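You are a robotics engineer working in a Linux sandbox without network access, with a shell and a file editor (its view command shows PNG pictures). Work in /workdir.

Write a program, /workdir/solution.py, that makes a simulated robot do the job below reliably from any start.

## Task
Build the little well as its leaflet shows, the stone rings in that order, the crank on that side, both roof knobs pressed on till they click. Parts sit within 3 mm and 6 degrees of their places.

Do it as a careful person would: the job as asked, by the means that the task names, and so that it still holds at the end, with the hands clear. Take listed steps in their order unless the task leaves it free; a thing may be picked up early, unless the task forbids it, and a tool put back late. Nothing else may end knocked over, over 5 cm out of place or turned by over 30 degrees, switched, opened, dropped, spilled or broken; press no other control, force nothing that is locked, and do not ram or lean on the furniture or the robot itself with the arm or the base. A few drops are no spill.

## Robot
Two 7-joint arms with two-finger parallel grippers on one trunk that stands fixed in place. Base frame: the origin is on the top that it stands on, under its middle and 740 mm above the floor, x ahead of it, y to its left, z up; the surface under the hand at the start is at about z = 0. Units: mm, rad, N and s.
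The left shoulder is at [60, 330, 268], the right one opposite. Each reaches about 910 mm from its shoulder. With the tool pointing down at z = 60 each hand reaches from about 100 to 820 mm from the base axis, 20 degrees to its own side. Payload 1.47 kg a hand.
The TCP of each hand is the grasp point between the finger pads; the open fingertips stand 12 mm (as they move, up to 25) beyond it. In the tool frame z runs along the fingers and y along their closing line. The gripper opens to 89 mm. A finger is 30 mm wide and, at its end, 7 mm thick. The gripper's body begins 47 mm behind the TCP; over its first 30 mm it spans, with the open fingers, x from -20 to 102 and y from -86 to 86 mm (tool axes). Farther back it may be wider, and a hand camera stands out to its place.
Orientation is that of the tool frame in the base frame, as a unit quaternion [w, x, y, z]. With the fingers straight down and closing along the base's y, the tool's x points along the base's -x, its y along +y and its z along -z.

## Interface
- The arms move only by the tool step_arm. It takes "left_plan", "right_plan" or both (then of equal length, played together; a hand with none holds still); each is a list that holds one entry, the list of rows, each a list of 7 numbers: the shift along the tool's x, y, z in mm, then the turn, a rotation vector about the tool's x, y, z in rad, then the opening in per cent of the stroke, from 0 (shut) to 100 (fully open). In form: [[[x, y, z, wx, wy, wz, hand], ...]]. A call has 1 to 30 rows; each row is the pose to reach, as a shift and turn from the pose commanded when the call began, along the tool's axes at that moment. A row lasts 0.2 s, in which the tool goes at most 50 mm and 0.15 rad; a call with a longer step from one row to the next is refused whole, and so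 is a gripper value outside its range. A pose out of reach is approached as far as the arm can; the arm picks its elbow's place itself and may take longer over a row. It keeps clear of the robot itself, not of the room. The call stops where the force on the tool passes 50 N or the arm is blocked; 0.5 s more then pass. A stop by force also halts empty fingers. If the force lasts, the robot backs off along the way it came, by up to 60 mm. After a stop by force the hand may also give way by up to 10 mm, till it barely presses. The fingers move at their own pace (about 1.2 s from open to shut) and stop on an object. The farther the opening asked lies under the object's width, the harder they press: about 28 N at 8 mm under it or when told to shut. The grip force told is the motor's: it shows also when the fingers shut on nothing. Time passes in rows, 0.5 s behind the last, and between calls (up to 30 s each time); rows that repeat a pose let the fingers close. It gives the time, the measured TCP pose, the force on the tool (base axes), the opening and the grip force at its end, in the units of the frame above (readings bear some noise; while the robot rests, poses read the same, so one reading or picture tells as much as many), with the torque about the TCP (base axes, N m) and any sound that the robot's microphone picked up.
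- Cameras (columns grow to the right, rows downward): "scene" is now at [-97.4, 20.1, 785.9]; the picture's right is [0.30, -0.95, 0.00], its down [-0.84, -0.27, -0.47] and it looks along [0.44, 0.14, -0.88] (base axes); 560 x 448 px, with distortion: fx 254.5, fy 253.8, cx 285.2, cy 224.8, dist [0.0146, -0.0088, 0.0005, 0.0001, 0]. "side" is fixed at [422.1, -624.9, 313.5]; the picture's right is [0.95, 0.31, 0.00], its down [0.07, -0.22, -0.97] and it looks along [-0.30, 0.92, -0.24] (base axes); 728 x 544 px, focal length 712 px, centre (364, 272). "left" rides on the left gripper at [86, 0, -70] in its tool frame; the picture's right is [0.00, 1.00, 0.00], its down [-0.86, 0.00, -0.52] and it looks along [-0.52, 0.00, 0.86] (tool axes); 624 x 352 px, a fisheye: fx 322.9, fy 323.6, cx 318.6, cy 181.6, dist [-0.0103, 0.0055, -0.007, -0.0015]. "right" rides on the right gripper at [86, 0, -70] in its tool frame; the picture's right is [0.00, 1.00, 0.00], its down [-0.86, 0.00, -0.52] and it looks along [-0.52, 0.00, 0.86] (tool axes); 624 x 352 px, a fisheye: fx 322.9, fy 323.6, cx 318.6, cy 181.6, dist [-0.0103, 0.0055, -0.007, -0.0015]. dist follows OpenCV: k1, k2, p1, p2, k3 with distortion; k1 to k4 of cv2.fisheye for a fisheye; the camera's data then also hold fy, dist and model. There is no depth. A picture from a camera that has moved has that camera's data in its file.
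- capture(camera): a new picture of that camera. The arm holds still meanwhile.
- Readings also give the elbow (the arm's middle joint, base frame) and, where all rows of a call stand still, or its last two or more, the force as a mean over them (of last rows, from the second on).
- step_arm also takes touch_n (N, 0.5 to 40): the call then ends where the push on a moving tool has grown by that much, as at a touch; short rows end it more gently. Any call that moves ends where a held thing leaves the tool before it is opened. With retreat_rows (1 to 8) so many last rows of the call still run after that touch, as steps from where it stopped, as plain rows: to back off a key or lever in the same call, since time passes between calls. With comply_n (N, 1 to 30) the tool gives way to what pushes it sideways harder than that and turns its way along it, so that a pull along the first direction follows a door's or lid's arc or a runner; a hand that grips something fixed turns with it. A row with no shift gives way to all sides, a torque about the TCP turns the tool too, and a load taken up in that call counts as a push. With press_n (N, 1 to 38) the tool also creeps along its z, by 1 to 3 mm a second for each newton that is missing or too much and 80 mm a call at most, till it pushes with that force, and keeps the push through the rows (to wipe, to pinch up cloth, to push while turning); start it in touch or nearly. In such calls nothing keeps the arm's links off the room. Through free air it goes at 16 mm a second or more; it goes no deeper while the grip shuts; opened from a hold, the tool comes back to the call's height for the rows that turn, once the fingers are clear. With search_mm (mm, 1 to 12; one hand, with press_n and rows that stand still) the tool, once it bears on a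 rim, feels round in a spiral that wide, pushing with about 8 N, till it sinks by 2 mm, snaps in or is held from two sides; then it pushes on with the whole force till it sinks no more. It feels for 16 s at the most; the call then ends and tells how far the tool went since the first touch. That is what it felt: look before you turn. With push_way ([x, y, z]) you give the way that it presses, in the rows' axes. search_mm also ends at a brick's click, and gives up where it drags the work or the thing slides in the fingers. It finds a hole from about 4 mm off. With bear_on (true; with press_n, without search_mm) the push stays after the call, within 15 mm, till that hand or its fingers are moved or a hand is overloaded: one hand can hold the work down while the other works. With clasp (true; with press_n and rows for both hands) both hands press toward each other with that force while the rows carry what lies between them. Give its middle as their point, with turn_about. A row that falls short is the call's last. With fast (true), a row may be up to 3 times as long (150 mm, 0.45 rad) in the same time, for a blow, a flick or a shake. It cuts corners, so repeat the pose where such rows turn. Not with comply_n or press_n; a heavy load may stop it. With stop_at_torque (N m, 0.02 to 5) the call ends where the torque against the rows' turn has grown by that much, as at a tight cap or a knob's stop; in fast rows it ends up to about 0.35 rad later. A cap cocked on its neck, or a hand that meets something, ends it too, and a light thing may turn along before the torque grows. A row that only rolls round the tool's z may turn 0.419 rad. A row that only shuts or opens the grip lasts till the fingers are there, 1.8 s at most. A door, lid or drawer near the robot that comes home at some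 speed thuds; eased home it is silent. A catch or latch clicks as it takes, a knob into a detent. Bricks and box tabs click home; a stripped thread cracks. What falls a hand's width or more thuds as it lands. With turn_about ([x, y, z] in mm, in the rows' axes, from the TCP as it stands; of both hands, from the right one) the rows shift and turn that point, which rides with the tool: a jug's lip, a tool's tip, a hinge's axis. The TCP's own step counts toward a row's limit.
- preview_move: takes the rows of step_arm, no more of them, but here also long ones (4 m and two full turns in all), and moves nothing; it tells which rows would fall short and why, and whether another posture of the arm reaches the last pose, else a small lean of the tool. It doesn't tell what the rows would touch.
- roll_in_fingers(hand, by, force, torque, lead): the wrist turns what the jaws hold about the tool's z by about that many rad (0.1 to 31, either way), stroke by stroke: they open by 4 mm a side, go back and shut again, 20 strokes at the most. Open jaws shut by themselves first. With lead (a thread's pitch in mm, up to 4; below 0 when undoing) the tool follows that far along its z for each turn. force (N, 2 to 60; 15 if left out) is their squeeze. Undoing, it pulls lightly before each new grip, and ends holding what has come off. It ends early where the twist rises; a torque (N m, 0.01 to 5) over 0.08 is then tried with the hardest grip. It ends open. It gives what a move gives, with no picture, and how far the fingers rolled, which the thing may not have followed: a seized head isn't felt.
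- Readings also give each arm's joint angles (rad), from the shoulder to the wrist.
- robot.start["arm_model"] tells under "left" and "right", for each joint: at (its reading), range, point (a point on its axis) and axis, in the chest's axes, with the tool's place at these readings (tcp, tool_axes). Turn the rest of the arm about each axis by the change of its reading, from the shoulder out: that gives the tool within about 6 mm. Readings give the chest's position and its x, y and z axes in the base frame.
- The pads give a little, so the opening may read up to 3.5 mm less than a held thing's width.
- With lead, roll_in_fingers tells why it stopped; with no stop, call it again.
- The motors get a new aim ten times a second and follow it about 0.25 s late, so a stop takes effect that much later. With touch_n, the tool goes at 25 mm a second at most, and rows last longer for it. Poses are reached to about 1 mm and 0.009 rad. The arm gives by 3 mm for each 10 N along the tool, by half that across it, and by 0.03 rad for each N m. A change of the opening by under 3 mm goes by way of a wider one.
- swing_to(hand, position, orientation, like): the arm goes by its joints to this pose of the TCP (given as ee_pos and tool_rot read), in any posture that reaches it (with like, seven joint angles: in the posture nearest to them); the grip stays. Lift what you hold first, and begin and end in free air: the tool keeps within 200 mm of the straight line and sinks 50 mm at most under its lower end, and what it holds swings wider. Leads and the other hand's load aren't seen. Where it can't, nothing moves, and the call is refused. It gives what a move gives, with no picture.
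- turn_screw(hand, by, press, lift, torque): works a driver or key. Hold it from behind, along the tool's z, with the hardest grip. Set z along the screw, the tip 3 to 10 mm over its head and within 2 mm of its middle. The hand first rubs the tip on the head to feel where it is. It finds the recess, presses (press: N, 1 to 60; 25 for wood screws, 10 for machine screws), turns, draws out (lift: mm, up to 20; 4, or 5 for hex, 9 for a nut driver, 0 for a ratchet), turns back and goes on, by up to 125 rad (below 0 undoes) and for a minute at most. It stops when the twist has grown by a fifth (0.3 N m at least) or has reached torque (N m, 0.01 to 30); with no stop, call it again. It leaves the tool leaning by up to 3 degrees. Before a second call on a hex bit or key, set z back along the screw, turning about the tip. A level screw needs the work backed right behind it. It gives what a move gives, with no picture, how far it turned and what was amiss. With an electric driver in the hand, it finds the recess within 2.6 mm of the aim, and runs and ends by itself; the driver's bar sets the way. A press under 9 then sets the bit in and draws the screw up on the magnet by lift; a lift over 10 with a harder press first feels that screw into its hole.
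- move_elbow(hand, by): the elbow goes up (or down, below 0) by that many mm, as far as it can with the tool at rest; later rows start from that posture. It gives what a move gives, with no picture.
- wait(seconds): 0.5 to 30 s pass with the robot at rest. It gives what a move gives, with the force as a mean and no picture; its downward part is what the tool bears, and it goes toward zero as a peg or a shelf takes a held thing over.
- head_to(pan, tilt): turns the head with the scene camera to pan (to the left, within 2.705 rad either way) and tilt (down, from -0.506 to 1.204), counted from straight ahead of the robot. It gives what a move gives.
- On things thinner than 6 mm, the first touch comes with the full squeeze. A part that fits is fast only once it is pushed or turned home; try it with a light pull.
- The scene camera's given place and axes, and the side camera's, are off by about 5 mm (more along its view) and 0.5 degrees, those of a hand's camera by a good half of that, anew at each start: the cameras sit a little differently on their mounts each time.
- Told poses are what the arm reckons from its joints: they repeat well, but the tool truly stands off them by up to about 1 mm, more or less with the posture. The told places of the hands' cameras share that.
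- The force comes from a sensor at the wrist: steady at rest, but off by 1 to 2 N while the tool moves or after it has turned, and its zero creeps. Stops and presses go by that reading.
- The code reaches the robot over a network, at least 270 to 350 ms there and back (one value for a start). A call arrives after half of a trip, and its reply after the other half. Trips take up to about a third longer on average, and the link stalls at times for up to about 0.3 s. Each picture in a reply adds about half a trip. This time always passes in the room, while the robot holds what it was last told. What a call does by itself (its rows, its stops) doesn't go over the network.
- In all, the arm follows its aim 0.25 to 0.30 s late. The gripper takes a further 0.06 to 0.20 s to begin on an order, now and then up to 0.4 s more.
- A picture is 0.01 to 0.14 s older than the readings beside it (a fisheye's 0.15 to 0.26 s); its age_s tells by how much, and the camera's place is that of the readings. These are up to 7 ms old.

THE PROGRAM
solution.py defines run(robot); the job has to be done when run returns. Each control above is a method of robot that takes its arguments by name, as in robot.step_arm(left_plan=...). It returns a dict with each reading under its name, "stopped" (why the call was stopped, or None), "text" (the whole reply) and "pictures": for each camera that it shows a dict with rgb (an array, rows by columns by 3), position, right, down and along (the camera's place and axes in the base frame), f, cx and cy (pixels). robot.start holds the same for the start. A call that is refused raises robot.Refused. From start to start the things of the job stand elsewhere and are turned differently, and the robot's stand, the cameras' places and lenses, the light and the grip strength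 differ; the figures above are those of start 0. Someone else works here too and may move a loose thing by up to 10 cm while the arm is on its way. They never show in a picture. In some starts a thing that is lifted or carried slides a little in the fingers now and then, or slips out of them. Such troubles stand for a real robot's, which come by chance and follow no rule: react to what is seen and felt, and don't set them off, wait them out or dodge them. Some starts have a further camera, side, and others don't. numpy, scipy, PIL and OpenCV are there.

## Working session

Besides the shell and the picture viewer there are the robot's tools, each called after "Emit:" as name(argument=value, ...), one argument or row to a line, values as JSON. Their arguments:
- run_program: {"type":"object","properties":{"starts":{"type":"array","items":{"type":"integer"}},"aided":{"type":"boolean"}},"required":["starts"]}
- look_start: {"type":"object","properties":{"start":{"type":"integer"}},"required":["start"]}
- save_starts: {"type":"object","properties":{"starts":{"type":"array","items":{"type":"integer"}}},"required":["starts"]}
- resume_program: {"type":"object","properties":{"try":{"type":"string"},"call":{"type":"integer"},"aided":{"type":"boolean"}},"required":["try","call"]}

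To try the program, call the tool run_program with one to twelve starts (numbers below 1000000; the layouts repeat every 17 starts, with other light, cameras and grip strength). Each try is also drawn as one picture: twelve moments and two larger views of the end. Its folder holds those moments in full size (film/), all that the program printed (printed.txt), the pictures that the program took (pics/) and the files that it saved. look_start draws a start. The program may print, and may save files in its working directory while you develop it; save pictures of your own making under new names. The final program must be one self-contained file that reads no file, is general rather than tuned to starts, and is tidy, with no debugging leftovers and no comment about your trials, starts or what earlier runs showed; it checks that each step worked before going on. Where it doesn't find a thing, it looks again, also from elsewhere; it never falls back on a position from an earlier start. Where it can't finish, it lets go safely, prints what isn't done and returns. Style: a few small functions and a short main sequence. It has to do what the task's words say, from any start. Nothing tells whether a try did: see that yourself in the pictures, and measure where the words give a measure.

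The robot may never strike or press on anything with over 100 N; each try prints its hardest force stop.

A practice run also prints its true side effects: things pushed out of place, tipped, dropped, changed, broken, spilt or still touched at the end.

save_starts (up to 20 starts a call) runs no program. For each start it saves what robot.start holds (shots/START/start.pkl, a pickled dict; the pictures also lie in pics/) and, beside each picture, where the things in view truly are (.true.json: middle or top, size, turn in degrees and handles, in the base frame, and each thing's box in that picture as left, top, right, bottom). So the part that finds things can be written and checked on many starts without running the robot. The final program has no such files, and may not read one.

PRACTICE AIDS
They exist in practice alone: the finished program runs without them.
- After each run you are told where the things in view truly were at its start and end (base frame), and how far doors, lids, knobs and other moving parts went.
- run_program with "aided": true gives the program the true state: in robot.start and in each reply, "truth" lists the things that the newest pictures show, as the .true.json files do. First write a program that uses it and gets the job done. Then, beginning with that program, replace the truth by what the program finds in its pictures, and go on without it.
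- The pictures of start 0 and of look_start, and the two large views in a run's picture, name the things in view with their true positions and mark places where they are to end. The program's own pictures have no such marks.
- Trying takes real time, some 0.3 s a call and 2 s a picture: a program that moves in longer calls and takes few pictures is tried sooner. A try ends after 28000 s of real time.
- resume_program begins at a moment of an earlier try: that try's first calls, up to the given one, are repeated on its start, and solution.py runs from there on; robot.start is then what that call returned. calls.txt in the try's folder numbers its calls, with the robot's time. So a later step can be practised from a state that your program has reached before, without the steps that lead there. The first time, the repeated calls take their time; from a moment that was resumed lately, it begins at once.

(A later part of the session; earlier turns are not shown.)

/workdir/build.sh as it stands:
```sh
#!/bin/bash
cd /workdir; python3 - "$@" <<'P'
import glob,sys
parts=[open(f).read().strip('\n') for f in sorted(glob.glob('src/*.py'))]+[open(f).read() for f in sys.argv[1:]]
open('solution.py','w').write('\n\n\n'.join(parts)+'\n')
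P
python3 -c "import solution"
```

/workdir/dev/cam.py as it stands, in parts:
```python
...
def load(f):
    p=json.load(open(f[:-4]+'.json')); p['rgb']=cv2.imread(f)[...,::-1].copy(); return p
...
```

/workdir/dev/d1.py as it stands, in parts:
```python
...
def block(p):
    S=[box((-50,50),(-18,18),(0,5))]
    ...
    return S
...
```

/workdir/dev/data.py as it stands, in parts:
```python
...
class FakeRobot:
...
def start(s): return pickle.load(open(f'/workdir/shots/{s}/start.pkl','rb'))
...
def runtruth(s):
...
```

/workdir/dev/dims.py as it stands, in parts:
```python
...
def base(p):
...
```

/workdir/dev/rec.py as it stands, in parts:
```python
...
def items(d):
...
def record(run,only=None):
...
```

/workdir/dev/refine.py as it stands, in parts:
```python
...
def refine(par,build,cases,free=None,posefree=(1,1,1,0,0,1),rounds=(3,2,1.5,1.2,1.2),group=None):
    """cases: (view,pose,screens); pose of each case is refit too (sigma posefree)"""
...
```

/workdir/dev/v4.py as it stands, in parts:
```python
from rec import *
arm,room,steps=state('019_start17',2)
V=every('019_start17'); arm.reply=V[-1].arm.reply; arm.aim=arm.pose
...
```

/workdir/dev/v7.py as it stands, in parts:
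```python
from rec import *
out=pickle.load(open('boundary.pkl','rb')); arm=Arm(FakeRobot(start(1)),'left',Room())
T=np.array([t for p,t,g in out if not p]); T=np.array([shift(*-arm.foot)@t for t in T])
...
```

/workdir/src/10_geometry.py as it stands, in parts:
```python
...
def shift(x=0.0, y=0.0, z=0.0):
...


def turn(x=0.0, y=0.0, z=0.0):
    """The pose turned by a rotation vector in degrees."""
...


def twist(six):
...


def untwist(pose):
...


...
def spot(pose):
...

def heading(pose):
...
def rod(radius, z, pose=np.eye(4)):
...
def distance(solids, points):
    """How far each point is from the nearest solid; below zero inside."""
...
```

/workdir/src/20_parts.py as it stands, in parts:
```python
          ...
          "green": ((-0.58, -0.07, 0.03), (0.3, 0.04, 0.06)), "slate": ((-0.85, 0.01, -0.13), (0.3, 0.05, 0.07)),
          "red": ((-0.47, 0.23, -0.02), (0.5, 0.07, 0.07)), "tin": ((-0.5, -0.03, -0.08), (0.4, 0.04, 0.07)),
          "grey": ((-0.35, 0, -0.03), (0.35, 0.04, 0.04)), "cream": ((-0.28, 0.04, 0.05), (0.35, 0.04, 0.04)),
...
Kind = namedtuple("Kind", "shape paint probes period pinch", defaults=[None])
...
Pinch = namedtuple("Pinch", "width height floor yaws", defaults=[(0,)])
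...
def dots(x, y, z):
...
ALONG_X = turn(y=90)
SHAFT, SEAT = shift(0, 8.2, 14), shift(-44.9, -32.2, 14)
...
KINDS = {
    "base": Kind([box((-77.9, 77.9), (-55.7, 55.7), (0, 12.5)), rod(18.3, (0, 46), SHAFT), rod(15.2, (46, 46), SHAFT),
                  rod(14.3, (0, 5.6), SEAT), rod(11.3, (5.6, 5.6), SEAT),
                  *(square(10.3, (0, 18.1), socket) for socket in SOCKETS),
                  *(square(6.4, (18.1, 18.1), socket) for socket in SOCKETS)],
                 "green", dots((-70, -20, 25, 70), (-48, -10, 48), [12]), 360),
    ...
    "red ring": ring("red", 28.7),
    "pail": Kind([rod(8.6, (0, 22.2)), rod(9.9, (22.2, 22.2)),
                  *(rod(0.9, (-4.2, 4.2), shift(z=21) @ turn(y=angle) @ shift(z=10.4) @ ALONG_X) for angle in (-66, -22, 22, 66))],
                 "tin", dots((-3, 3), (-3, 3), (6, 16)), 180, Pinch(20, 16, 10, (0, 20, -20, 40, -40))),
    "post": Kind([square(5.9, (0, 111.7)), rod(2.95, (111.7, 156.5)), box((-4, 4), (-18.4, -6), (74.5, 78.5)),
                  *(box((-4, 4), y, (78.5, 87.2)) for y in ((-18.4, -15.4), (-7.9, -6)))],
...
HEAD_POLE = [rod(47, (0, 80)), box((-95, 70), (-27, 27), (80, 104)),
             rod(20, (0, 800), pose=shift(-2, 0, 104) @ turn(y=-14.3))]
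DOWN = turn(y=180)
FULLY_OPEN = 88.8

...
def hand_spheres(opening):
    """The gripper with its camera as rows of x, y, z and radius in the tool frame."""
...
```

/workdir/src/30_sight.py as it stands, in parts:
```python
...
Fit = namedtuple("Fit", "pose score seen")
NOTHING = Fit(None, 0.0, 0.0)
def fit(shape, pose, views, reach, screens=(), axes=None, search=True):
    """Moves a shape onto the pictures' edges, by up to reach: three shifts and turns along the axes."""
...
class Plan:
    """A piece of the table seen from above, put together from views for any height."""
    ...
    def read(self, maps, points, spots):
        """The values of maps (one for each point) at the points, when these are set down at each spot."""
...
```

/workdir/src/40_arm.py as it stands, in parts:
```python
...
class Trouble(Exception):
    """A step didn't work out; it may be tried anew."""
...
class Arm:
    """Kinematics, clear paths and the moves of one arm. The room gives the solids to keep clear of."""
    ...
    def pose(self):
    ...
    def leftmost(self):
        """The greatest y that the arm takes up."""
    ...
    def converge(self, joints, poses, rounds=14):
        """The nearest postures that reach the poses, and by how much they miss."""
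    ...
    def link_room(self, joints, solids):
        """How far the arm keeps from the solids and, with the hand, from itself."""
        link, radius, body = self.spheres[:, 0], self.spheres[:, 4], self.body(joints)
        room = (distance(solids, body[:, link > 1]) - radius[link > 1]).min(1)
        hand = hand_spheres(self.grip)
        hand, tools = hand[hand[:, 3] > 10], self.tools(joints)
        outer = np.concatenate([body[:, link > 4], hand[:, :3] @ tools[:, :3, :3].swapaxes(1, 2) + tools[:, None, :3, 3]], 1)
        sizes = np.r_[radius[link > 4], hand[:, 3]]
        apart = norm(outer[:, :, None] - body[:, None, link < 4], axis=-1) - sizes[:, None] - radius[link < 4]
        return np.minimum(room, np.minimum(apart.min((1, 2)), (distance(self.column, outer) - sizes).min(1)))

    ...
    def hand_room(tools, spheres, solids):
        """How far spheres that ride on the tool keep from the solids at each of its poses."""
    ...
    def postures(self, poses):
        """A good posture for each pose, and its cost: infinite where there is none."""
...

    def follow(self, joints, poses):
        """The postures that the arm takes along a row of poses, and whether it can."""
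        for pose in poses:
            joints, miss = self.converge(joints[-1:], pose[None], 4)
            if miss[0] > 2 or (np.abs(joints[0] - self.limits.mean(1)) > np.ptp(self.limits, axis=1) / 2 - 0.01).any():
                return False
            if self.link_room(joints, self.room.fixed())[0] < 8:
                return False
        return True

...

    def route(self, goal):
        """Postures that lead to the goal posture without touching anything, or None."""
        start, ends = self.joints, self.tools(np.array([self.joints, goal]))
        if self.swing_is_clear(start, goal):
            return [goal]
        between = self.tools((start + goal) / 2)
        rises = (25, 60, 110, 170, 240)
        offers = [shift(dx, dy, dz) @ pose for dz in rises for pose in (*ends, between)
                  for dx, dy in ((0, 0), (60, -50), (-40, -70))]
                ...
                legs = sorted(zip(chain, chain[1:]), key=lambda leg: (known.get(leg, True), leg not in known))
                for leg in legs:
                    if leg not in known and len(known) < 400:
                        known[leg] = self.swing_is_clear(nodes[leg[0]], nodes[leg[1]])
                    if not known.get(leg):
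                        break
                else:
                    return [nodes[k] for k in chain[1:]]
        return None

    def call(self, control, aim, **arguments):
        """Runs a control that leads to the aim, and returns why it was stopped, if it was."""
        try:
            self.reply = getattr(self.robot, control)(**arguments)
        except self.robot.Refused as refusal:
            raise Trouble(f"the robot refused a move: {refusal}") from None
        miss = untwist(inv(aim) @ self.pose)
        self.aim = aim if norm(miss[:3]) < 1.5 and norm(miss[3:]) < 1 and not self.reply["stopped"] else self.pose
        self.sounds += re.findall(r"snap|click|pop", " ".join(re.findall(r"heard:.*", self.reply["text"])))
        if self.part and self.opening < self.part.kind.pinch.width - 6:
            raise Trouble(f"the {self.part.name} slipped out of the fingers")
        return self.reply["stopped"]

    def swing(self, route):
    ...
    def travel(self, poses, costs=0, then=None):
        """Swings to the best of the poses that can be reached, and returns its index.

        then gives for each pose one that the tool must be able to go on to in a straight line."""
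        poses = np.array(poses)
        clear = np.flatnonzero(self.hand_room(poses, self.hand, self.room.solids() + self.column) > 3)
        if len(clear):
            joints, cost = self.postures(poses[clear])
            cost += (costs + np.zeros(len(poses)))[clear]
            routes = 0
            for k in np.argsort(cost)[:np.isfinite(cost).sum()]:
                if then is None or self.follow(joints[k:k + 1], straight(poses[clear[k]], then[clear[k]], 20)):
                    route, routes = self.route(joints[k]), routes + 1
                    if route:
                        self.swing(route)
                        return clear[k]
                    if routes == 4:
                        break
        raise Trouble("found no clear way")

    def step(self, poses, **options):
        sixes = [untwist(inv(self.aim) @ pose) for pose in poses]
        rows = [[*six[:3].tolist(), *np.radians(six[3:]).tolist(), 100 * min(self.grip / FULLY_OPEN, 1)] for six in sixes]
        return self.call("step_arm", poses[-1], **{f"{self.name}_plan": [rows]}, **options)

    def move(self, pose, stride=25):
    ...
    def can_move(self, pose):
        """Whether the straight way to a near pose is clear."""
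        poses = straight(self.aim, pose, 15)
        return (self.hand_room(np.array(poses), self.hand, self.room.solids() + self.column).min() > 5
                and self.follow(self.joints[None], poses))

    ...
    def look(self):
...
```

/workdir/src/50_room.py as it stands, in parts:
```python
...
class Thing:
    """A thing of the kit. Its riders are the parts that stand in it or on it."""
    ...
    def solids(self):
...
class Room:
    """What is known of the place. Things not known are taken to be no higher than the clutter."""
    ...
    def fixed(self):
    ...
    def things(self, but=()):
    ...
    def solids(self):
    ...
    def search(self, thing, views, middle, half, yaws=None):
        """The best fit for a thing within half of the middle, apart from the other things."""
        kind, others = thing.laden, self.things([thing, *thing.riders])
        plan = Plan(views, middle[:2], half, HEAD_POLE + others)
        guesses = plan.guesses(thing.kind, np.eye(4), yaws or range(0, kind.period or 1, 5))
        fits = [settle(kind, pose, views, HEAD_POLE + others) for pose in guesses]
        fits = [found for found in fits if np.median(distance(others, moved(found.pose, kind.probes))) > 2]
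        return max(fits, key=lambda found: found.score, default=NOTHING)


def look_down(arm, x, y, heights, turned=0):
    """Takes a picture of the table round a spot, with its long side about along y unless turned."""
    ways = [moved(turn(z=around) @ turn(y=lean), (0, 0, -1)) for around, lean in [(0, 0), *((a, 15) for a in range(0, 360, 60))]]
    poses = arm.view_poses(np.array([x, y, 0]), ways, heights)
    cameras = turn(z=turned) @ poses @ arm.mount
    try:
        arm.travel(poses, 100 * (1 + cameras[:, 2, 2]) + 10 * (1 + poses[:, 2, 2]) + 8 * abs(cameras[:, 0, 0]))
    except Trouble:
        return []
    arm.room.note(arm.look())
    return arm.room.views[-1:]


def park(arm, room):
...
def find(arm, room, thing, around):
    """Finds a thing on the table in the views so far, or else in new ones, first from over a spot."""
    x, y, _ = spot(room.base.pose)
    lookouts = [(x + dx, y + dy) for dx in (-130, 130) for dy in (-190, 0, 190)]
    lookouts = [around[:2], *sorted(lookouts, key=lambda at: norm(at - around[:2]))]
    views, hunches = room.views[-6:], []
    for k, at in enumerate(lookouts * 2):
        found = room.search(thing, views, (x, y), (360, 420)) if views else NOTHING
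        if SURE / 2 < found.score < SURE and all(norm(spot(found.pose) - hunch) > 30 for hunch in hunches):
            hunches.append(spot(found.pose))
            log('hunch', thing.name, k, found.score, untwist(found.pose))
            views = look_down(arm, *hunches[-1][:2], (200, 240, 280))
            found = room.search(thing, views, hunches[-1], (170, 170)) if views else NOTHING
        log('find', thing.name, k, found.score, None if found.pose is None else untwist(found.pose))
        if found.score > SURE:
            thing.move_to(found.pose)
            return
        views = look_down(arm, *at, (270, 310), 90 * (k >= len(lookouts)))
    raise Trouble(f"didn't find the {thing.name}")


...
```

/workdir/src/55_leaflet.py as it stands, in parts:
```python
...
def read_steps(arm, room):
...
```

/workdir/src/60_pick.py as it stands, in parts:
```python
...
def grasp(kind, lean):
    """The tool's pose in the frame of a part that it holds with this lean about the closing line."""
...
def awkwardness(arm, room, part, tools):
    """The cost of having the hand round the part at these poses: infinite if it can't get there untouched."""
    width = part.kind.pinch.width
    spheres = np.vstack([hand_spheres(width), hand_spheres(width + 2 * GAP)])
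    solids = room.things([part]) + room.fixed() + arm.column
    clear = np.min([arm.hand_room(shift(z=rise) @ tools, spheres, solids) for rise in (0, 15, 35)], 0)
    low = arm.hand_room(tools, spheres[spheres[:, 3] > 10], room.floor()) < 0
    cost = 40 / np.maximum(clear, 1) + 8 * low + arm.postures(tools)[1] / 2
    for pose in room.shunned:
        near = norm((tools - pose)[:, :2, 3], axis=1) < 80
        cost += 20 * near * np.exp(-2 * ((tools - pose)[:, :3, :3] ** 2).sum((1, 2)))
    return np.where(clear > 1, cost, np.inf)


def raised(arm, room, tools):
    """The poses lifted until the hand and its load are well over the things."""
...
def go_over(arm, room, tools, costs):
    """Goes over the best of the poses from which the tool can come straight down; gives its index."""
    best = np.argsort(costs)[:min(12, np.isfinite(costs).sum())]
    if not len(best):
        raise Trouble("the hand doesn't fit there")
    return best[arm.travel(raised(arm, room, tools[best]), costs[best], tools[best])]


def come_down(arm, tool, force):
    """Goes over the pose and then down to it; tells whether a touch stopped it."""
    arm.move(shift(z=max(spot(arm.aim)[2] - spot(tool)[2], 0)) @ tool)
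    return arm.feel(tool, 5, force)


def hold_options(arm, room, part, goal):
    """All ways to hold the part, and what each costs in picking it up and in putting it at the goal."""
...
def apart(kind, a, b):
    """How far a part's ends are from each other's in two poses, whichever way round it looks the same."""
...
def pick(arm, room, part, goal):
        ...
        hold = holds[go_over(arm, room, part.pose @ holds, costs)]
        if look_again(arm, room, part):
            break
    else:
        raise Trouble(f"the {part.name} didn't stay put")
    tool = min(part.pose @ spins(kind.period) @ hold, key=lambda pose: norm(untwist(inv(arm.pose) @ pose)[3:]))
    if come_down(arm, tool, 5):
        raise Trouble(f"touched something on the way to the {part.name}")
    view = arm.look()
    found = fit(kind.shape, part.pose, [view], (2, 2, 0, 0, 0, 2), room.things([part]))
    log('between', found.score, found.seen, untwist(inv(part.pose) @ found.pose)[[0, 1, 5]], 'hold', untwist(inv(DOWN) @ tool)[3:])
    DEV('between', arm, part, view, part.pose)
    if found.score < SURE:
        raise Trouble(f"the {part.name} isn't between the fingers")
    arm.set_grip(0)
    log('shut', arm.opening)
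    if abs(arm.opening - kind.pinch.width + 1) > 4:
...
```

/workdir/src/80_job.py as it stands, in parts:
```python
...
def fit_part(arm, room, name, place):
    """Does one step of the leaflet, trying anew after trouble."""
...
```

View /workdir/dev/m.png

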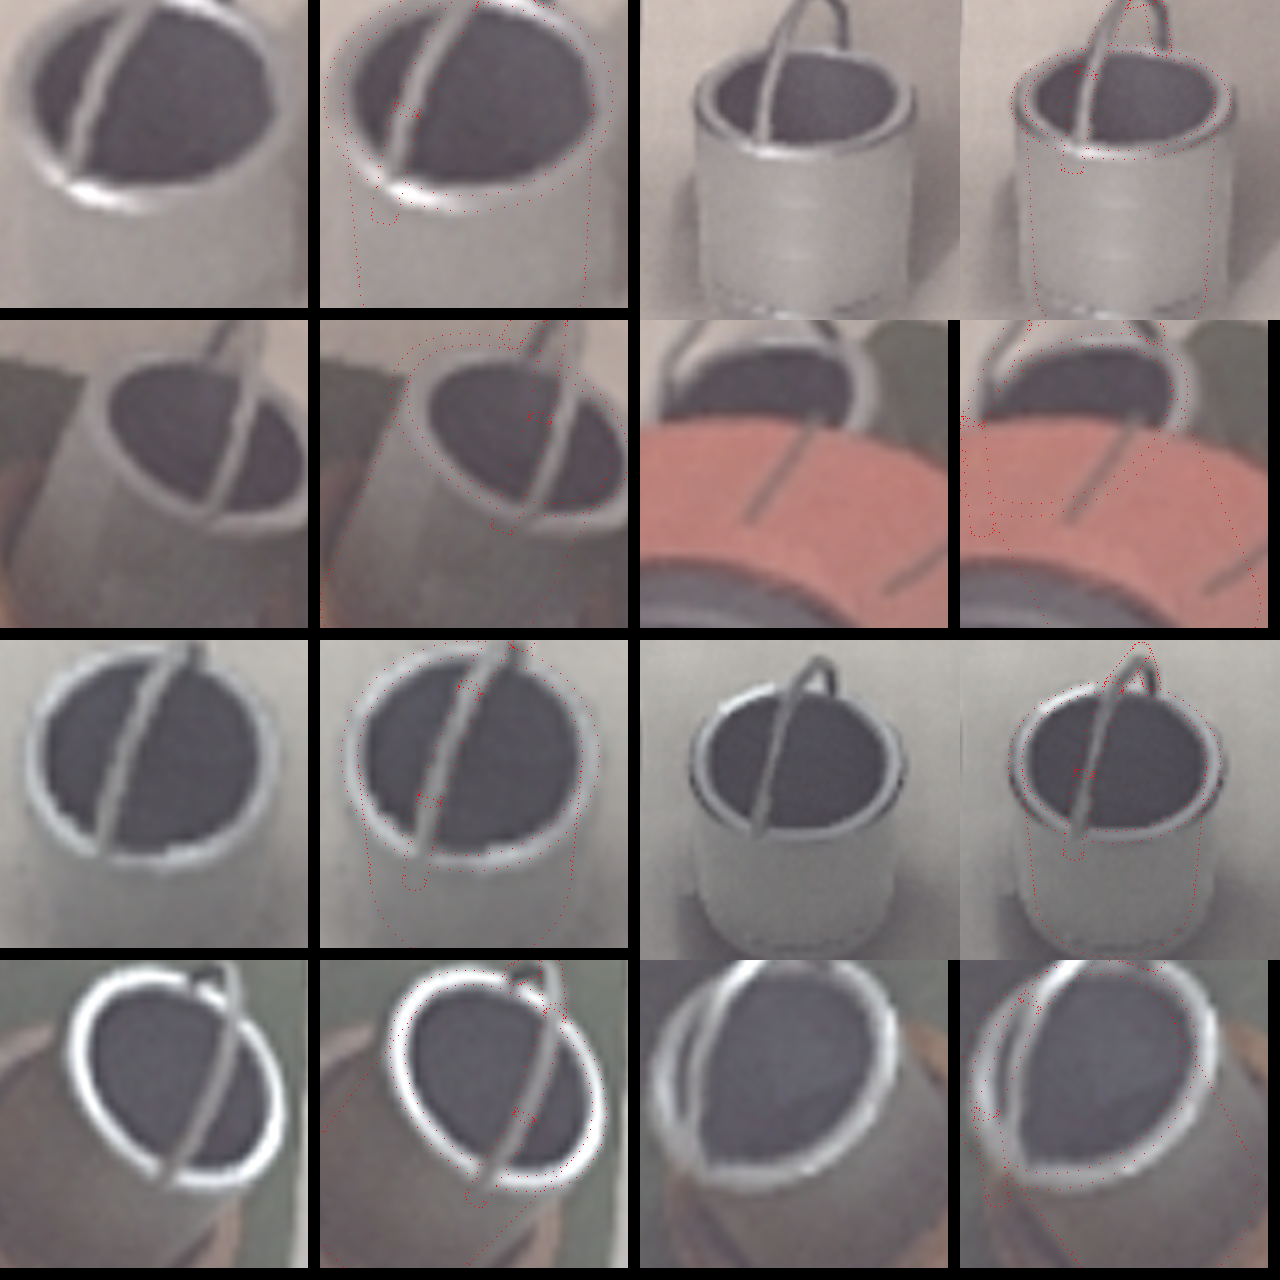

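```bash
cd /workdir/dev; cat refine.py; cat > v11.py <<'E'
from rec import *
from refine import refine
obs=[]
for run in ('018','019_start19'):
    for v in record(run,['pail']):
        if v.tag in('hover','between'): obs.append((v,v.extra[-1],()))
def shape(p):
    return [rod(p['r'],(p['z0'],p['h'])),rod(p['ri'],(p['h'],p['h'])),*(rod(p['t'],(-p['l'],p['l']),shift(z=p['c'])@turn(y=a)@shift(z=p['b'])@ALONG_X) for a in (-66,-22,22,66))]
for par in (dict(r=10,z0=0.5,h=22.2,ri=8.6,t=0.9,l=3.7,c=22.5,b=9.0),dict(r=10,z0=0.5,h=22.2,ri=8.6,t=0.9,l=4.2,c=21,b=10.4)):
    print([round(fit(shape(par),P,[v],(2,2,0,0,0,10)).score,2) for v,P,_ in obs])
    p=refine(par,shape,obs); print(p)
    if p is not None: print([round(fit(shape(p),P,[v],(2,2,0,0,0,10)).score,2) for v,P,_ in obs])
E
python3 v11.py
```

```text
from rec import *
def refine(par,build,cases,free=None,posefree=(1,1,1,0,0,1),rounds=(3,2,1.5,1.2,1.2),group=None):
    """cases: (view,pose,screens); pose of each case is refit too (sigma posefree)"""
    names=list(free or par); par=dict(par); cases=[list(c) for c in cases]; pf=np.flatnonzero(posefree); P0=[c[1] for c in cases]
    for span in rounds:
        H=np.eye(len(names))*0.5; g=np.zeros(len(names)); tot=[]; ups=[]
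        for c,p0 in zip(cases,P0):
            v,P,scr=c; sh=build(par); E=Edges(placed(P,sh),v,scr)
            if len(E.points)<10: ups.append(None); continue
            off,m=E.nearest(span); tot.append(m.mean())
            # which solid does each point belong to, and how does it move
            loc=moved(inv(P),E.points); cols=[]
            own=np.argmin([abs(distance([s],loc))+(0 if s.half[2] else -1e-3*(abs(local(s,loc)[:,2])<1e-6)*(abs(distance([s._replace(half=s.half+[0,0,1])],loc))<0.05)+10*(abs(distance([s._replace(half=s.half+[0,0,1])],loc))>0.05)) for s in sh],0)
            for n in names:
                q=dict(par); q[n]+=0.05; sh2=build(q); new=loc.copy()
                for k,(a,b) in enumerate(zip(sh,sh2)):
                    i=own==k; new[i]=moved(b.pose,local(a,loc[i])*(b.half+1e-9)/(a.half+1e-9))
                cols.append(((v.project(moved(P,new))-E.pixels)*E.across).sum(1)/0.05)
            A=np.stack(cols,1); B=np.stack([E.offsets(P@twist(0.05*np.eye(6)[k])@inv(P))/0.05 for k in pf],1)
            w=m/3; d0=untwist(inv(p0)@P)[pf]; pr=1/np.array(posefree,float)[pf]**2
            Hb=(B.T*w)@B+np.diag(pr); gb=B.T@(w*off)-pr*d0; C=(A.T*w)@B
            H+=(A.T*w)@A-C@np.linalg.solve(Hb,C.T); g+=A.T@(w*off)-C@np.linalg.solve(Hb,gb); ups.append((Hb,gb,C))
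        dx=np.linalg.solve(H,g)
        for n,d in zip(names,dx): par[n]+=d
        for c,u in zip(cases,ups):
            if u: six=np.zeros(6); six[pf]=np.linalg.solve(u[0],u[1]-u[2].T@dx); c[1]=c[1]@twist(six)
    sd=np.sqrt(np.diag(inv(H)))
    print('score %.3f'%np.mean(tot),' '.join('%s=%.2f(%.2f)'%(n,par[n],s) for n,s in zip(names,sd)))
    return par,[c[1] for c in cases]
[0.46, 0.46, 0.5, 0.43]
score 0.481 r=9.87(0.08) z0=0.50(1.41) h=22.20(0.61) ri=8.32(0.08) t=0.64(0.05) l=3.37(0.17) c=22.53(0.62) b=9.25(0.17)
({'r': np.float64(9.869380589767733), 'z0': np.float64(0.5008977523311464), 'h': np.float64(22.196960905461186), 'ri': np.float64(8.323968866537069), 't': np.float64(0.6360019113263797), 'l': np.float64(3.366080775786864), 'c': np.float64(22.53375604500063), 'b': np.float64(9.24894188050885)}, [array([[  0.09,  -1.  ,   0.  , 414.57],
       [  1.  ,   0.09,   0.  , 265.56],
       [  0.  ,   0.  ,   1.  ,   0.21],
       [  0.  ,   0.  ,   0.  ,   1.  ]]), array([[  0.08,  -1.  ,   0.  , 414.69],
       [  1.  ,   0.08,   0.  , 265.79],
       [  0.  ,   0.  ,   1.  ,   0.21],
       [  0.  ,   0.  ,   0.  ,   1.  ]]), array([[  1.  ,  -0.08,   0.  , 491.  ],
       [  0.08,   1.  ,   0.  ,  50.48],
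       [  0.  ,   0.  ,   1.  ,  -0.03],
       [  0.  ,   0.  ,   0.  ,   1.  ]]), array([[  1.  ,  -0.08,   0.  , 490.79],
       [  0.08,   1.  ,   0.  ,  50.29],
       [  0.  ,   0.  ,   1.  ,  -0.36],
       [  0.  ,   0.  ,   0.  ,   1.  ]])])Traceback (most recent call last):
  File "/workdir/dev/v11.py", line 12, in <module>
    if p is not None: print([round(fit(shape(p),P,[v],(2,2,0,0,0,10)).score,2) for v,P,_ in obs])
                                       ~~~~~^^^
  File "/workdir/dev/v11.py", line 8, in shape
    return [rod(p['r'],(p['z0'],p['h'])),rod(p['ri'],(p['h'],p['h'])),*(rod(p['t'],(-p['l'],p['l']),shift(z=p['c'])@turn(y=a)@shift(z=p['b'])@ALONG_X) for a in (-66,-22,22,66))]
                ~^^^^^
TypeError: tuple indices must be integers or slices, not str
```

```bash
cd /workdir; cat > dev/ed.py <<'E'
def sub(f,a,b):
    f='/workdir/src/'+f if '/' not in f else f
    s=open(f).read(); assert s.count(a)==1,(f,a,s.count(a)); open(f,'w').write(s.replace(a,b))
def between(f,a,b,new):
    f='/workdir/src/'+f if '/' not in f else f
    s=open(f).read(); i=s.index(a); j=s.index(b,i) if b else len(s); open(f,'w').write(s[:i]+new+s[j:])
E
python3 - <<'E'
import sys; sys.path.insert(0,'dev')
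from ed import *
between('20_parts.py','    "pail": Kind(','    "post": Kind(','''    "pail": Kind([rod(9.9, (0.5, 22.2)), rod(8.35, (22.2, 22.2)),
                  *(rod(0.65, (-3.5, 3.5), shift(z=22.5) @ turn(y=angle) @ shift(z=9.25) @ ALONG_X) for angle in (-66, -22, 22, 66))],
                 "tin", dots((-3, 3), (-4.5, 4.5), [22]), 180, Pinch(20, 16, 10, (0, 20, -20, 40, -40))),
''')
sub('20_parts.py','"tin": ((-0.5, -0.03, -0.08), (0.4, 0.04, 0.07))','"tin": ((-0.85, -0.02, -0.11), (0.4, 0.05, 0.08))')
sub('50_room.py','''self.things([thing, *thing.riders])
        plan = Plan(views, middle[:2], half, HEAD_POLE + others)''','''self.things([thing, *thing.riders])
        others += self.leaflet.solids[:1] if thing is not self.leaflet else []
        plan = Plan(views, middle[:2], half, HEAD_POLE + others)''')
sub('50_room.py','''        found = room.search(thing, views, (x, y), (360, 420)) if views else NOTHING''','''        found = room.search(thing, views, (x, y), np.array([300, 320]) + 12 * k) if views else NOTHING''')
sub('40_arm.py','''        hand = hand_spheres(self.grip)
        hand, tools = hand[hand[:, 3] > 10], self.tools(joints)
''','''        hand, tools = OPEN_HAND, self.tools(joints)
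''')
sub('40_arm.py','''        return np.minimum(room, np.minimum(apart.min((1, 2)), (distance(self.column, outer) - sizes).min(1)))''',
'''        return np.min([room, apart.min((1, 2)) - 10, (distance(self.column, outer) - sizes).min(1) - 20], 0)''')
open('src/20_parts.py','a').write('''

OPEN_HAND = np.array([sphere for sphere in hand_spheres(FULLY_OPEN) if not 0 < sphere[3] < 10])
''')
sub('40_arm.py','''        return self.reply["stopped"]
''','''        return self.reply["stopped"]
''')
sub('40_arm.py','''        return self.call("step_arm", poses[-1], **{f"{self.name}_plan": [rows]}, **options)
''','''        stop = self.call("step_arm", poses[-1], **{f"{self.name}_plan": [rows]}, **options)
        if not stop and norm(spot(self.pose) - spot(poses[-1])) > 5:
            raise Trouble("a move fell short")
        return stop
''')
sub('40_arm.py','''"""Swings to the best of the poses that can be reached, and returns its index.
''','''"""Swings to the best of the poses that can be reached and returns its index, or None if there is none.
''')
sub('40_arm.py','''        raise Trouble("found no clear way")
''','''        return None
''')
between('50_room.py','    try:\n        arm.travel(poses, 100','    arm.room.note','''    if arm.travel(poses, 100 * (1 + cameras[:, 2, 2]) + 10 * (1 + poses[:, 2, 2]) + 8 * abs(cameras[:, 0, 0])) is None:
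        return []
''')
between('55_leaflet.py','        try:\n','        view = arm.look()','''        if arm.travel(poses, 30 * abs((poses @ arm.mount)[:, 2, 0])) is None:
            continue
''')
between('60_pick.py','    best = np.argsort(costs)','def come_down','''    order = np.argsort(costs)[:np.isfinite(costs).sum()]
    for some in (order[k:k + 12] for k in range(0, len(order), 12)):
        best = arm.travel(raised(arm, room, tools[some]), costs[some], tools[some])
        if best is not None:
            return some[best]
    raise Trouble("found no clear way")


''')
sub('60_pick.py','''    cost = 40 / np.maximum(clear, 1) + 8 * low + arm.postures(tools)[1] / 2
''','''    cost = np.where(clear > 1, 40 / np.maximum(clear, 1) + 8 * low, np.inf)
    for rise in (0, 70):
        fits = np.isfinite(cost)
        cost[fits] += arm.postures(shift(z=rise) @ tools[fits])[1] / 4 if fits.any() else 0
''')
sub('60_pick.py','    return np.where(clear > 1, cost, np.inf)','    return cost')
E
./build.sh dev/log.py
cat > dev/dry.py <<'E'
# planning only: kinematic fake robot, perfect perception
from data import *
import time,sys,copy
def quat(P): return np.roll(Rotation.from_matrix(P[:3,:3]).as_quat(),1).tolist()
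class Dry:
    class Refused(Exception): pass
    def __init__(s,st):
        s.start=st; s.r={k:v for k,v in st.items() if k not in('pictures','arm_model')}; s.r['text']=''; s.r['stopped']=None; s.arms={}; s.width=0; s.calls=0; s.minwall=1e3; s.minself=1e3; s.trace=[]
    def set(s,h,j):
        a=s.arms[h]; P=a.tools(j); s.r=dict(s.r); s.r.update({h+'_joint angles':j.tolist(),h+'_ee_pos':spot(P).tolist(),h+'_tool_rot':quat(P)})
    def swing_to(s,hand,position,orientation,like): s.calls+=1; s.set(hand,np.array(like)); s.trace.append(('swing',np.array(like))); return s.r
    def preview_move(s,**k): return {'text':'every row is in reach'}
    def step_arm(s,left_plan,**o):
        s.calls+=1; a=s.arms['left']; j=np.array(s.r['left_joint angles']); P=a.aim
        for row in left_plan[0]:
            goal=P@twist([*row[:3],*np.degrees(row[3:6])]); j,miss=a.converge(j[None],goal[None],6); j=j[0]
            lr=a.link_room(j[None],a.room.fixed())[0]; s.minself=min(s.minself,lr)
            if miss[0]>2 or (j<a.limits[:,0]).any() or (j>a.limits[:,1]).any(): print('   !! limit',j,miss)
        s.set('left',j); s.r['left_gripper_width']=max(row[6]*.888,s.width if row[6]==0 else 0); return s.r
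def setup(s,jitter=None):
    st=start(s); rb=Dry(st); room=Room(); arm=Arm(rb,'left',room); right=Arm(rb,'right',room); rb.arms=dict(left=arm,right=right)
    room.wall=13+arm.leftmost(); park(right,room); T=runtruth(s)
    room.base.pose=T['base'][0]; room.wall=spot(room.base.pose)[1]+340; room.leaflet.pose=T['leaflet'][0]; room.block.pose=T['block'][0]; room.clutter=55
    room.block.riders=[Thing('post',P) for P in T['post']]; room.parts=list(room.block.riders)+[Thing(k,P) for k in T if k not in('post','block','base','leaflet') for P in T[k]]
    return rb,arm,room
if __name__=='__main__':
  S.log=lambda *a:None; S.DEV=lambda *a:None
  class NoView: screens=[]
  Arm.look=lambda s:NoView(); S.look_again=lambda *a:True; S.measure_hold=lambda *a:None; S.measure_base=lambda *a:None
  S.fit=lambda shape,pose,*a,**k:Fit(pose,1.0,1.0); S.read_rings=lambda *a:['grey ring','cream ring','grey ring','red ring']; S.read_crank=lambda *a:0
  def insert(arm,room,place,goal,nudge):
    home=room.base.pose@goal@inv(arm.held); come_down(arm,home,5); h=untwist(inv(DOWN)@home); print('put lean %.0f'%np.degrees(np.arccos(-home[2,2])),end=' '); return 0
  S.insert=insert
  for s in map(int,sys.argv[1:]):
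    rb,arm,room=setup(s); t=time.process_time(); print('== layout',s)
    for name,place in read_steps(arm,room):
        rb.width=KINDS[name].pinch.width; rb.minself=1e3; n=len(rb.trace); t1=time.process_time(); print('  ',name,end=' ')
        try: fit_part(arm,room,name,place)
        except Trouble as e: print('FAILED',e); break
        print('swings',len(rb.trace)-n,'room %.0f'%rb.minself,'cpu %.1f'%(time.process_time()-t1),flush=True)
E
cd dev; export OMP_NUM_THREADS=1 OPENBLAS_NUM_THREADS=1; (python3 dry.py 0 2 4 6 8 10 12 14 16 > o1.txt 2>&1 &  python3 dry.py 1 3 5 7 9 11 13 15 > o2.txt 2>&1; wait); cat o1.txt o2.txt | awk '/layout|FAIL|Trying|limit|Error|File/ || ($(NF-2)<25) || ($(NF-4)>5) || ($NF>8)'
```

```text
== layout 0
   grey ring put lean 0 swings 2 room 4 cpu 6.0
   cream ring put lean 32 swings 4 room 24 cpu 2.8
   red ring put lean 0 swings 3 room 21 cpu 3.0
   pail put lean 16 swings 4 room 20 cpu 1.5
   post put lean 0 swings 4 room 12 cpu 2.3
   post put lean 24 swings 4 room 9 cpu 1.2
   windlass put lean 0 swings 4 room 12 cpu 1.3
   beam put lean 0 swings 4 room 17 cpu 1.1
   roof put lean 8 swings 4 room 16 cpu 1.7
   knob put lean 0 swings 4 room 16 cpu 6.7
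== layout 2
   cream ring Trying anew: found no clear way
Trying anew: found no clear way
Trying anew: found no clear way
Trying anew: found no clear way
Trying anew: found no clear way
FAILED gave up on the cream ring
== layout 4
   grey ring put lean 0 swings 3 room 10 cpu 6.2
   post put lean 32 swings 4 room 9 cpu 1.2
   windlass put lean 0 swings 4 room 18 cpu 1.3
   beam put lean 0 swings 4 room 12 cpu 1.3
   roof put lean 0 swings 4 room 14 cpu 1.3
   knob put lean 0 swings 2 room 22 cpu 7.5
   knob put lean 0 swings 4 room 13 cpu 3.5
== layout 6
   grey ring put lean 0 swings 2 room 6 cpu 6.5
   cream ring put lean 0 swings 3 room 24 cpu 2.5
   grey ring put lean 0 swings 4 room 16 cpu 3.1
   red ring put lean 0 swings 2 room 16 cpu 2.9
   pail put lean 8 swings 2 room 16 cpu 1.2
   post put lean 0 swings 4 room 12 cpu 1.9
   post put lean 16 swings 4 room 14 cpu 1.2
   windlass put lean 0 swings 4 room 12 cpu 1.2
   beam put lean 0 swings 4 room 16 cpu 1.1
   roof put lean 0 swings 4 room 9 cpu 1.2
   knob put lean 0 swings 2 room 16 cpu 6.8
== layout 8
   pail put lean 8 swings 4 room 22 cpu 1.6
   post put lean 0 swings 4 room 13 cpu 2.1
   post put lean 0 swings 3 room 21 cpu 1.3
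   windlass put lean 0 swings 4 room 18 cpu 1.3
   beam put lean 0 swings 4 room 12 cpu 1.1
   roof put lean 8 swings 4 room 18 cpu 2.1
   knob put lean 0 swings 4 room 20 cpu 3.0
== layout 10
   cream ring put lean 0 swings 4 room 19 cpu 3.0
   post put lean 0 swings 4 room 13 cpu 2.0
   post put lean 24 swings 4 room 24 cpu 1.3
   beam put lean 0 swings 4 room 12 cpu 1.1
   roof put lean 0 swings 4 room 14 cpu 1.6
   knob put lean 0 swings 4 room 22 cpu 7.2
== layout 12
   grey ring put lean 0 swings 2 room 16 cpu 5.9
   grey ring Trying anew: found no clear way
Trying anew: found no clear way
Trying anew: found no clear way
Trying anew: found no clear way
Trying anew: found no clear way
FAILED gave up on the grey ring
== layout 14
   cream ring put lean 32 swings 4 room 19 cpu 2.5
   post put lean 16 swings 4 room 9 cpu 1.2
   windlass put lean 0 swings 4 room 20 cpu 1.2
   knob put lean 0 swings 4 room 14 cpu 7.2
== layout 16
   grey ring put lean 0 swings 2 room 4 cpu 5.7
   red ring put lean 16 swings 4 room 12 cpu 3.0
   pail put lean 16 swings 2 room 20 cpu 1.2
   post put lean 0 swings 4 room 11 cpu 2.2
   post put lean 8 swings 4 room 18 cpu 1.2
   windlass put lean 0 swings 4 room 12 cpu 1.3
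   beam put lean 0 swings 4 room 17 cpu 1.2
   roof put lean 0 swings 4 room 9 cpu 1.4
   knob put lean 0 swings 3 room 10 cpu 7.1
== layout 1
   cream ring put lean 32 swings 3 room 14 cpu 2.2
== layout 3
   pail put lean 16 swings 2 room 20 cpu 1.2
   post put lean 0 swings 4 room 11 cpu 2.3
   post put lean 24 swings 4 room 8 cpu 1.2
   windlass put lean 0 swings 4 room 12 cpu 1.2
   roof put lean 0 swings 4 room 18 cpu 1.5
   knob put lean 0 swings 2 room 10 cpu 6.8
== layout 5
   cream ring Trying anew: found no clear way
Trying anew: found no clear way
Trying anew: found no clear way
Trying anew: found no clear way
Trying anew: found no clear way
FAILED gave up on the cream ring
== layout 7
   grey ring put lean 0 swings 2 room 14 cpu 6.3
   post put lean 8 swings 4 room 11 cpu 1.9
   post put lean 24 swings 4 room 9 cpu 1.1
   windlass put lean 0 swings 4 room 12 cpu 1.2
   beam put lean 0 swings 4 room 17 cpu 1.1
   roof put lean 8 swings 4 room 15 cpu 1.9
   knob put lean 0 swings 3 room 10 cpu 7.7
== layout 9
   pail put lean 8 swings 2 room 16 cpu 1.2
   post put lean 0 swings 4 room 12 cpu 2.0
   post put lean 16 swings 4 room 8 cpu 1.3
   windlass put lean 0 swings 4 room 12 cpu 1.3
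   beam put lean 0 swings 4 room 17 cpu 1.3
   roof put lean 0 swings 4 room 8 cpu 1.6
   knob put lean 0 swings 3 room 10 cpu 7.2
== layout 11
   red ring put lean 0 swings 3 room 24 cpu 14.8
   pail put lean 8 swings 4 room 22 cpu 1.5
   post put lean 0 swings 4 room 13 cpu 2.4
   post put lean 8 swings 4 room 14 cpu 1.2
   beam put lean 0 swings 4 room 12 cpu 1.3
   knob put lean 0 swings 4 room 12 cpu 3.4
== layout 13
   grey ring Trying anew: found no clear way
Trying anew: found no clear way
Trying anew: found no clear way
Trying anew: found no clear way
Trying anew: found no clear way
FAILED gave up on the grey ring
== layout 15
   pail put lean 8 swings 4 room 22 cpu 1.5
   post put lean 0 swings 4 room 13 cpu 2.5
   post put lean 0 swings 3 room 21 cpu 1.2
   beam put lean 0 swings 4 room 12 cpu 1.2
   roof put lean 8 swings 4 room 17 cpu 2.1
   knob put lean 32 swings 4 room 15 cpu 2.8
```

```bash
cd /workdir/dev; cat > v7b.py <<'E'
from rec import *
out=pickle.load(open('boundary.pkl','rb')); arm=Arm(FakeRobot(start(1)),'left',Room())
T=np.array([t for p,t,g in out if not p]); T=np.array([shift(*-arm.foot)@t for t in T])
d=arm.hand_room(T,hand_spheres(88.8),[rod(50,(0,300))]); T=T[d<45]; print(len(T))
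def model(x,T,top):
    s=x[:-1].reshape(-1,4); s=np.vstack([s,s*(1,-1,1,1)]); P=s[:,:3]@T[:,:3,:3].swapaxes(1,2)+T[:,None,:3,3]
    return (distance([rod(50,(-50,top)),rod(50+x[-1],(-50,130))],P)-s[:,3]).min(1)
for top in (200,230,300):
  for w in (0.05,100):
    x0=np.r_[0,50,5,30, 0,70,-65,35, -47,0,-100,40, 100,0,-100,40, 0]
    f=least_squares(lambda x:np.r_[model(x,T,top),(x-x0)[:-1]*0.1,w*x[-1]],x0,loss='soft_l1',f_scale=2)
    print(top,f.x[:-1].reshape(-1,4).round().tolist(),f.x[-1:],np.percentile(model(f.x,T,top),[0,5,25,50,75,95,100]))
    V=record('019_start19',['cream ring']); print(model(f.x,np.array([shift(*-arm.foot)@v.tool for v in V[:5]]),top))
for run in ('018','019_start17'):
    V=record(run); print(run,sorted((round(490-v.arm.leftmost()),v.tag,v.name) for v in V)[:8])
E
python3 v7b.py
```

```text
204
200 [[-3.0, 48.0, -7.0, 38.0], [1.0, 74.0, -59.0, 32.0], [-36.0, 17.0, -85.0, 44.0], [99.0, 0.0, -96.0, 46.0]] [5.14] [-16.66 -10.13  -3.15  -0.15   3.59  12.21  35.99]
[-3.96 -3.88 22.59 16.98 16.81]
200 [[-4.0, 50.0, -3.0, 40.0], [1.0, 76.0, -63.0, 32.0], [-37.0, 10.0, -83.0, 45.0], [96.0, -0.0, -88.0, 45.0]] [0.01] [-13.    -8.71  -3.89  -0.32   4.95  13.4   29.88]
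[-3.82 -3.74 20.57 20.15 19.98]
230 [[-6.0, 50.0, -6.0, 34.0], [1.0, 74.0, -63.0, 32.0], [-48.0, 9.0, -108.0, 38.0], [98.0, 0.0, -86.0, 41.0]] [7.8] [-14.36 -11.18  -2.81  -0.2    3.27   9.5   14.43]
[-5.16 -5.08 27.55 21.79 21.56]
230 [[-5.0, 51.0, 2.0, 37.0], [1.0, 75.0, -52.0, 32.0], [-50.0, 10.0, -111.0, 38.0], [95.0, 0.0, -78.0, 42.0]] [0.01] [-12.8   -8.2   -4.13  -0.07   4.5   12.18  21.64]
[-4.61 -4.53 25.85 25.47 25.22]
300 [[-6.0, 50.0, -6.0, 33.0], [1.0, 74.0, -65.0, 32.0], [-43.0, 2.0, -98.0, 36.0], [109.0, -0.0, -110.0, 40.0]] [9.46] [-14.69  -9.36  -2.94  -0.01   3.32   8.28  17.33]
[-5.48 -5.41 29.22 19.73 19.51]
300 [[-5.0, 49.0, -6.0, 41.0], [0.0, 75.0, -54.0, 32.0], [-41.0, -2.0, -87.0, 38.0], [110.0, 0.0, -113.0, 41.0]] [0.01] [-14.83  -8.19  -3.9    0.06   4.31  11.95  20.38]
[-3.56 -3.48 24.51 24.18 23.98]
018 [(8, 'measure', 'knob'), (10, 'check', 'post'), (11, 'measure', 'roof'), (12, 'measure', 'windlass'), (13, 'check', 'beam'), (14, 'hover', 'roof'), (15, 'between', 'roof'), (18, 'check', 'knob')]
019_start17 [(24, 'check', 'cream ring'), (31, 'check', 'grey ring'), (43, 'hover', 'cream ring'), (63, 'measure', 'grey ring'), (83, 'measure', 'cream ring'), (85, 'between', 'cream ring'), (85, 'gripped', 'cream ring'), (88, 'check', 'grey ring')]
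```

```bash
cd /workdir; python3 - <<'E'
import sys; sys.path.insert(0,'dev')
from ed import *
between('20_parts.py','\n\nOPEN_HAND',None,'')
sub('20_parts.py','''DOWN = turn(y=180)
''','''# The robot refuses to bring these spheres, which ride on the tool, nearer to the arm's column.
GUARD = np.array([(-5, 49, -6, 41), (-5, -49, -6, 41), (0, 75, -54, 32), (0, -75, -54, 32), (-41, 0, -87, 38), (110, 0, -113, 41)])
DOWN = turn(y=180)
''')
sub('40_arm.py','''        hand, tools = OPEN_HAND, self.tools(joints)
''','''        hand = hand_spheres(self.grip)
        hand, tools = hand[hand[:, 3] > 10], self.tools(joints)
        guard = 8 + self.hand_room(tools, GUARD, [rod(50, (0, 300), shift(*self.foot))])
''')
sub('40_arm.py','''        return np.min([room, apart.min((1, 2)) - 10, (distance(self.column, outer) - sizes).min(1) - 20], 0)''',
'''        return np.min([room, guard, apart.min((1, 2)), (distance(self.column, outer) - sizes).min(1)], 0)''')
between('40_arm.py','    def follow(','    def route(','''    def follow(self, joints, poses, margin=10):
        """Whether the arm can go along a row of poses from a posture."""
        for pose in poses:
            joints, miss = self.converge(joints[-1:], pose[None], 4)
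            if miss[0] > 2 or (np.abs(joints[0] - self.limits.mean(1)) > np.ptp(self.limits, axis=1) / 2 - 0.01).any():
                return False
            if self.link_room(joints, self.room.fixed())[0] < margin:
                return False
        return True

    def swing_is_clear(self, a, b):
        """Whether the joints can go straight from a to b; an end that is tight itself allows as much."""
        joints = np.linspace(a, b, int(np.abs(b - a).max() / 0.03) + 3)
        tools, solids = self.tools(joints), self.room.solids()
        rooms = {24: self.link_room(joints, self.room.fixed()), 14: self.hand_room(tools, self.hand, solids + self.column)}
        ramp = np.minimum(np.arange(len(joints)), 12)
        return all((room >= np.minimum(np.minimum(room[0] + ramp, room[-1] + ramp[::-1]) - 1.5, margin)).all()
                   for margin, room in rooms.items())

''')
sub('40_arm.py','self.follow(self.joints[None], poses))','self.follow(self.joints[None], poses, 22))')
sub('/workdir/dev/dry.py',"s.calls+=1; s.set(hand,np.array(like));","s.calls+=1; s.set(hand,np.array(like)); s.minself=min(s.minself,s.arms[hand].link_room(np.array([like]),s.arms[hand].room.fixed())[0]);")
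E
./build.sh dev/log.py; cd dev; cat > dryall.sh <<'E'
cd /workdir/dev; export OMP_NUM_THREADS=1 OPENBLAS_NUM_THREADS=1; (python3 dry.py 0 2 4 6 8 10 12 14 16 > o1.txt 2>&1 &  python3 dry.py 1 3 5 7 9 11 13 15 > o2.txt 2>&1; wait); cat o1.txt o2.txt | awk '/layout|FAIL|Trying|limit|Error|File/ || ($(NF-2)<22) || ($(NF-4)>5) || ($NF>9)' | uniq
E
time bash dryall.sh
```

```text
== layout 0
   grey ring put lean 0 swings 2 room 4 cpu 5.2
   pail put lean 8 swings 4 room 18 cpu 1.4
== layout 2
== layout 4
   grey ring put lean 0 swings 3 room 10 cpu 6.0
== layout 6
   grey ring put lean 0 swings 2 room 6 cpu 6.3
== layout 8
== layout 10
== layout 12
   grey ring put lean 0 swings 2 room 16 cpu 5.0
   grey ring Trying anew: found no clear way
Trying anew: found no clear way
FAILED gave up on the grey ring
== layout 14
== layout 16
   grey ring put lean 0 swings 2 room 4 cpu 5.0
   red ring put lean 16 swings 3 room 21 cpu 2.5
== layout 1
== layout 3
== layout 5
== layout 7
   grey ring put lean 0 swings 2 room 14 cpu 6.1
== layout 9
   pail put lean 8 swings 2 room 18 cpu 1.1
== layout 11
== layout 13
   grey ring Trying anew: found no clear way
Trying anew: found no clear way
FAILED gave up on the grey ring
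== layout 15
real	4m24.004s
user	8m14.916s
sys	0m3.103s
```

```bash
cd /workdir/dev; cat > v12.py <<'E'
from dry import *
for s in (12,13):
    rb,arm,room=setup(s); arm.travel([shift(300,200,300)@turn(z=180)@DOWN])
    print(s,'block',untwist(room.block.pose)[[0,1,5]],[(p.name,spot(p.pose)[:2]) for p in room.parts if norm(spot(p.pose)[:2]-(60,330))<260])
    part=min([p for p in room.parts if p.name=='grey ring'],key=lambda p:norm(spot(p.pose)[:2]-(60,330))); goal=room.base.pose@SHAFT; arm.grip=67.4
    holds,costs=hold_options(arm,room,part,goal); print('finite',np.isfinite(costs).sum())
    for lean in (16,24,32,40,48):
      for yaw in range(-60,61,15):
        T=part.pose@turn(z=-heading(part.pose))@turn(z=yaw+180)@grasp(part.kind,-lean)
        sph=np.vstack([hand_spheres(53.4),hand_spheres(67.4)]); out=[]
        for rise in (0,35,70):
            P=(shift(z=rise)@T)[None]; j,c=arm.postures(P)
            out.append((round(arm.hand_room(P,sph,room.things([part]))[0]),round(arm.hand_room(P,GUARD,[rod(50,(0,300),shift(*arm.foot))])[0]),round(min(c[0],999)),float(j[0,3].round(2))))
        if out[0][1]>-5 and out[0][0]>-10: print(lean,yaw,'cam dir',T[:2,0].round(1),out)
E
python3 v12.py
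```

```text
12 block [ 278.85  380.15 -167.  ] [('post', array([249.35, 373.15])), ('post', array([308.35, 387.15])), ('grey ring', array([158., 336.]))]
finite 0
24 -15 cam dir [ 0.9 -0.2] [(10, 2, 999, 3.15), (13, 2, 999, 3.12), (23, 2, 999, 3.07)]
24 0 cam dir [ 0.9 -0. ] [(6, 8, 999, 3.13), (11, 8, 999, 3.11), (16, 8, 33, 3.09)]
32 -15 cam dir [ 0.8 -0.2] [(-3, 6, 33, 3.05), (2, 6, 31, 3.03), (11, 6, 28, 2.99)]
32 0 cam dir [ 0.8 -0. ] [(-5, 18, 22, 3.04), (-2, 18, 20, 3.02), (8, 18, 17, 2.98)]
40 -30 cam dir [ 0.7 -0.4] [(-5, -2, 999, 2.95), (-5, -2, 999, 2.94), (-2, -2, 999, 2.91)]
40 -15 cam dir [ 0.7 -0.2] [(-8, 11, 22, 2.93), (-3, 11, 21, 2.92), (2, 11, 20, 2.89)]
48 -15 cam dir [ 0.6 -0.2] [(-5, 16, 16, 2.8), (-2, 16, 15, 2.81), (-1, 16, 15, 2.79)]
13 block [266.79 327.   178.  ] [('post', array([236.79, 328.  ])), ('post', array([296.79, 326.  ])), ('grey ring', array([164., 367.])), ('cream ring', array([ 98., 155.]))]
finite 0
16 -15 cam dir [ 0.9 -0.2] [(0, -4, 999, 3.26), (0, -4, 999, 3.22), (4, -4, 999, 3.15)]
16 0 cam dir [ 1. -0.] [(8, 6, 999, 3.23), (12, 6, 999, 3.2), (23, 6, 999, 3.13)]
16 15 cam dir [0.9 0.2] [(6, 5, 999, 3.22), (9, 5, 999, 3.18), (21, 5, 999, 3.12)]
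16 30 cam dir [0.8 0.5] [(4, 5, 999, 3.22), (5, 5, 999, 3.18), (9, 5, 42, 3.12)]
16 45 cam dir [0.7 0.7] [(-8, 3, 999, 3.22), (-4, 3, 999, 3.19), (-4, 3, 999, 3.13)]
24 0 cam dir [ 0.9 -0. ] [(-6, 12, 999, 3.11), (-3, 12, 32, 3.11), (12, 12, 28, 3.06)]
24 15 cam dir [0.9 0.2] [(-6, 20, 999, 3.09), (-2, 20, 25, 3.1), (11, 20, 20, 3.04)]
24 30 cam dir [0.8 0.5] [(-6, 19, 999, 3.09), (-5, 19, 25, 3.1), (-1, 19, 21, 3.04)]
24 45 cam dir [0.6 0.6] [(-9, 7, 999, 3.1), (-4, 7, 37, 3.09), (-4, 7, 33, 3.06)]
32 45 cam dir [0.6 0.6] [(-9, 11, 27, 3.01), (-2, 11, 25, 2.99), (-1, 11, 23, 2.95)]
32 60 cam dir [0.4 0.7] [(4, -2, 999, 3.01), (7, -2, 999, 2.99), (19, -2, 999, 2.95)]
40 45 cam dir [0.5 0.5] [(-6, 16, 999, 2.89), (0, 16, 999, 2.87), (9, 16, 999, 2.83)]
40 60 cam dir [0.4 0.7] [(13, 3, 999, 2.91), (9, 3, 999, 2.89), (22, 3, 999, 2.86)]
48 30 cam dir [0.6 0.3] [(-7, 33, 13, 2.75), (-7, 33, 11, 2.76), (-3, 33, 10, 2.74)]
48 45 cam dir [0.5 0.5] [(4, 21, 999, 2.76), (0, 21, 999, 2.78), (12, 21, 999, 2.74)]
48 60 cam dir [0.3 0.6] [(13, 8, 999, 2.8), (13, 8, 999, 2.8), (24, 8, 999, 2.77)]
```

```bash
cd /workdir
./build.sh dev/log.py
```

```text
(no output)
```

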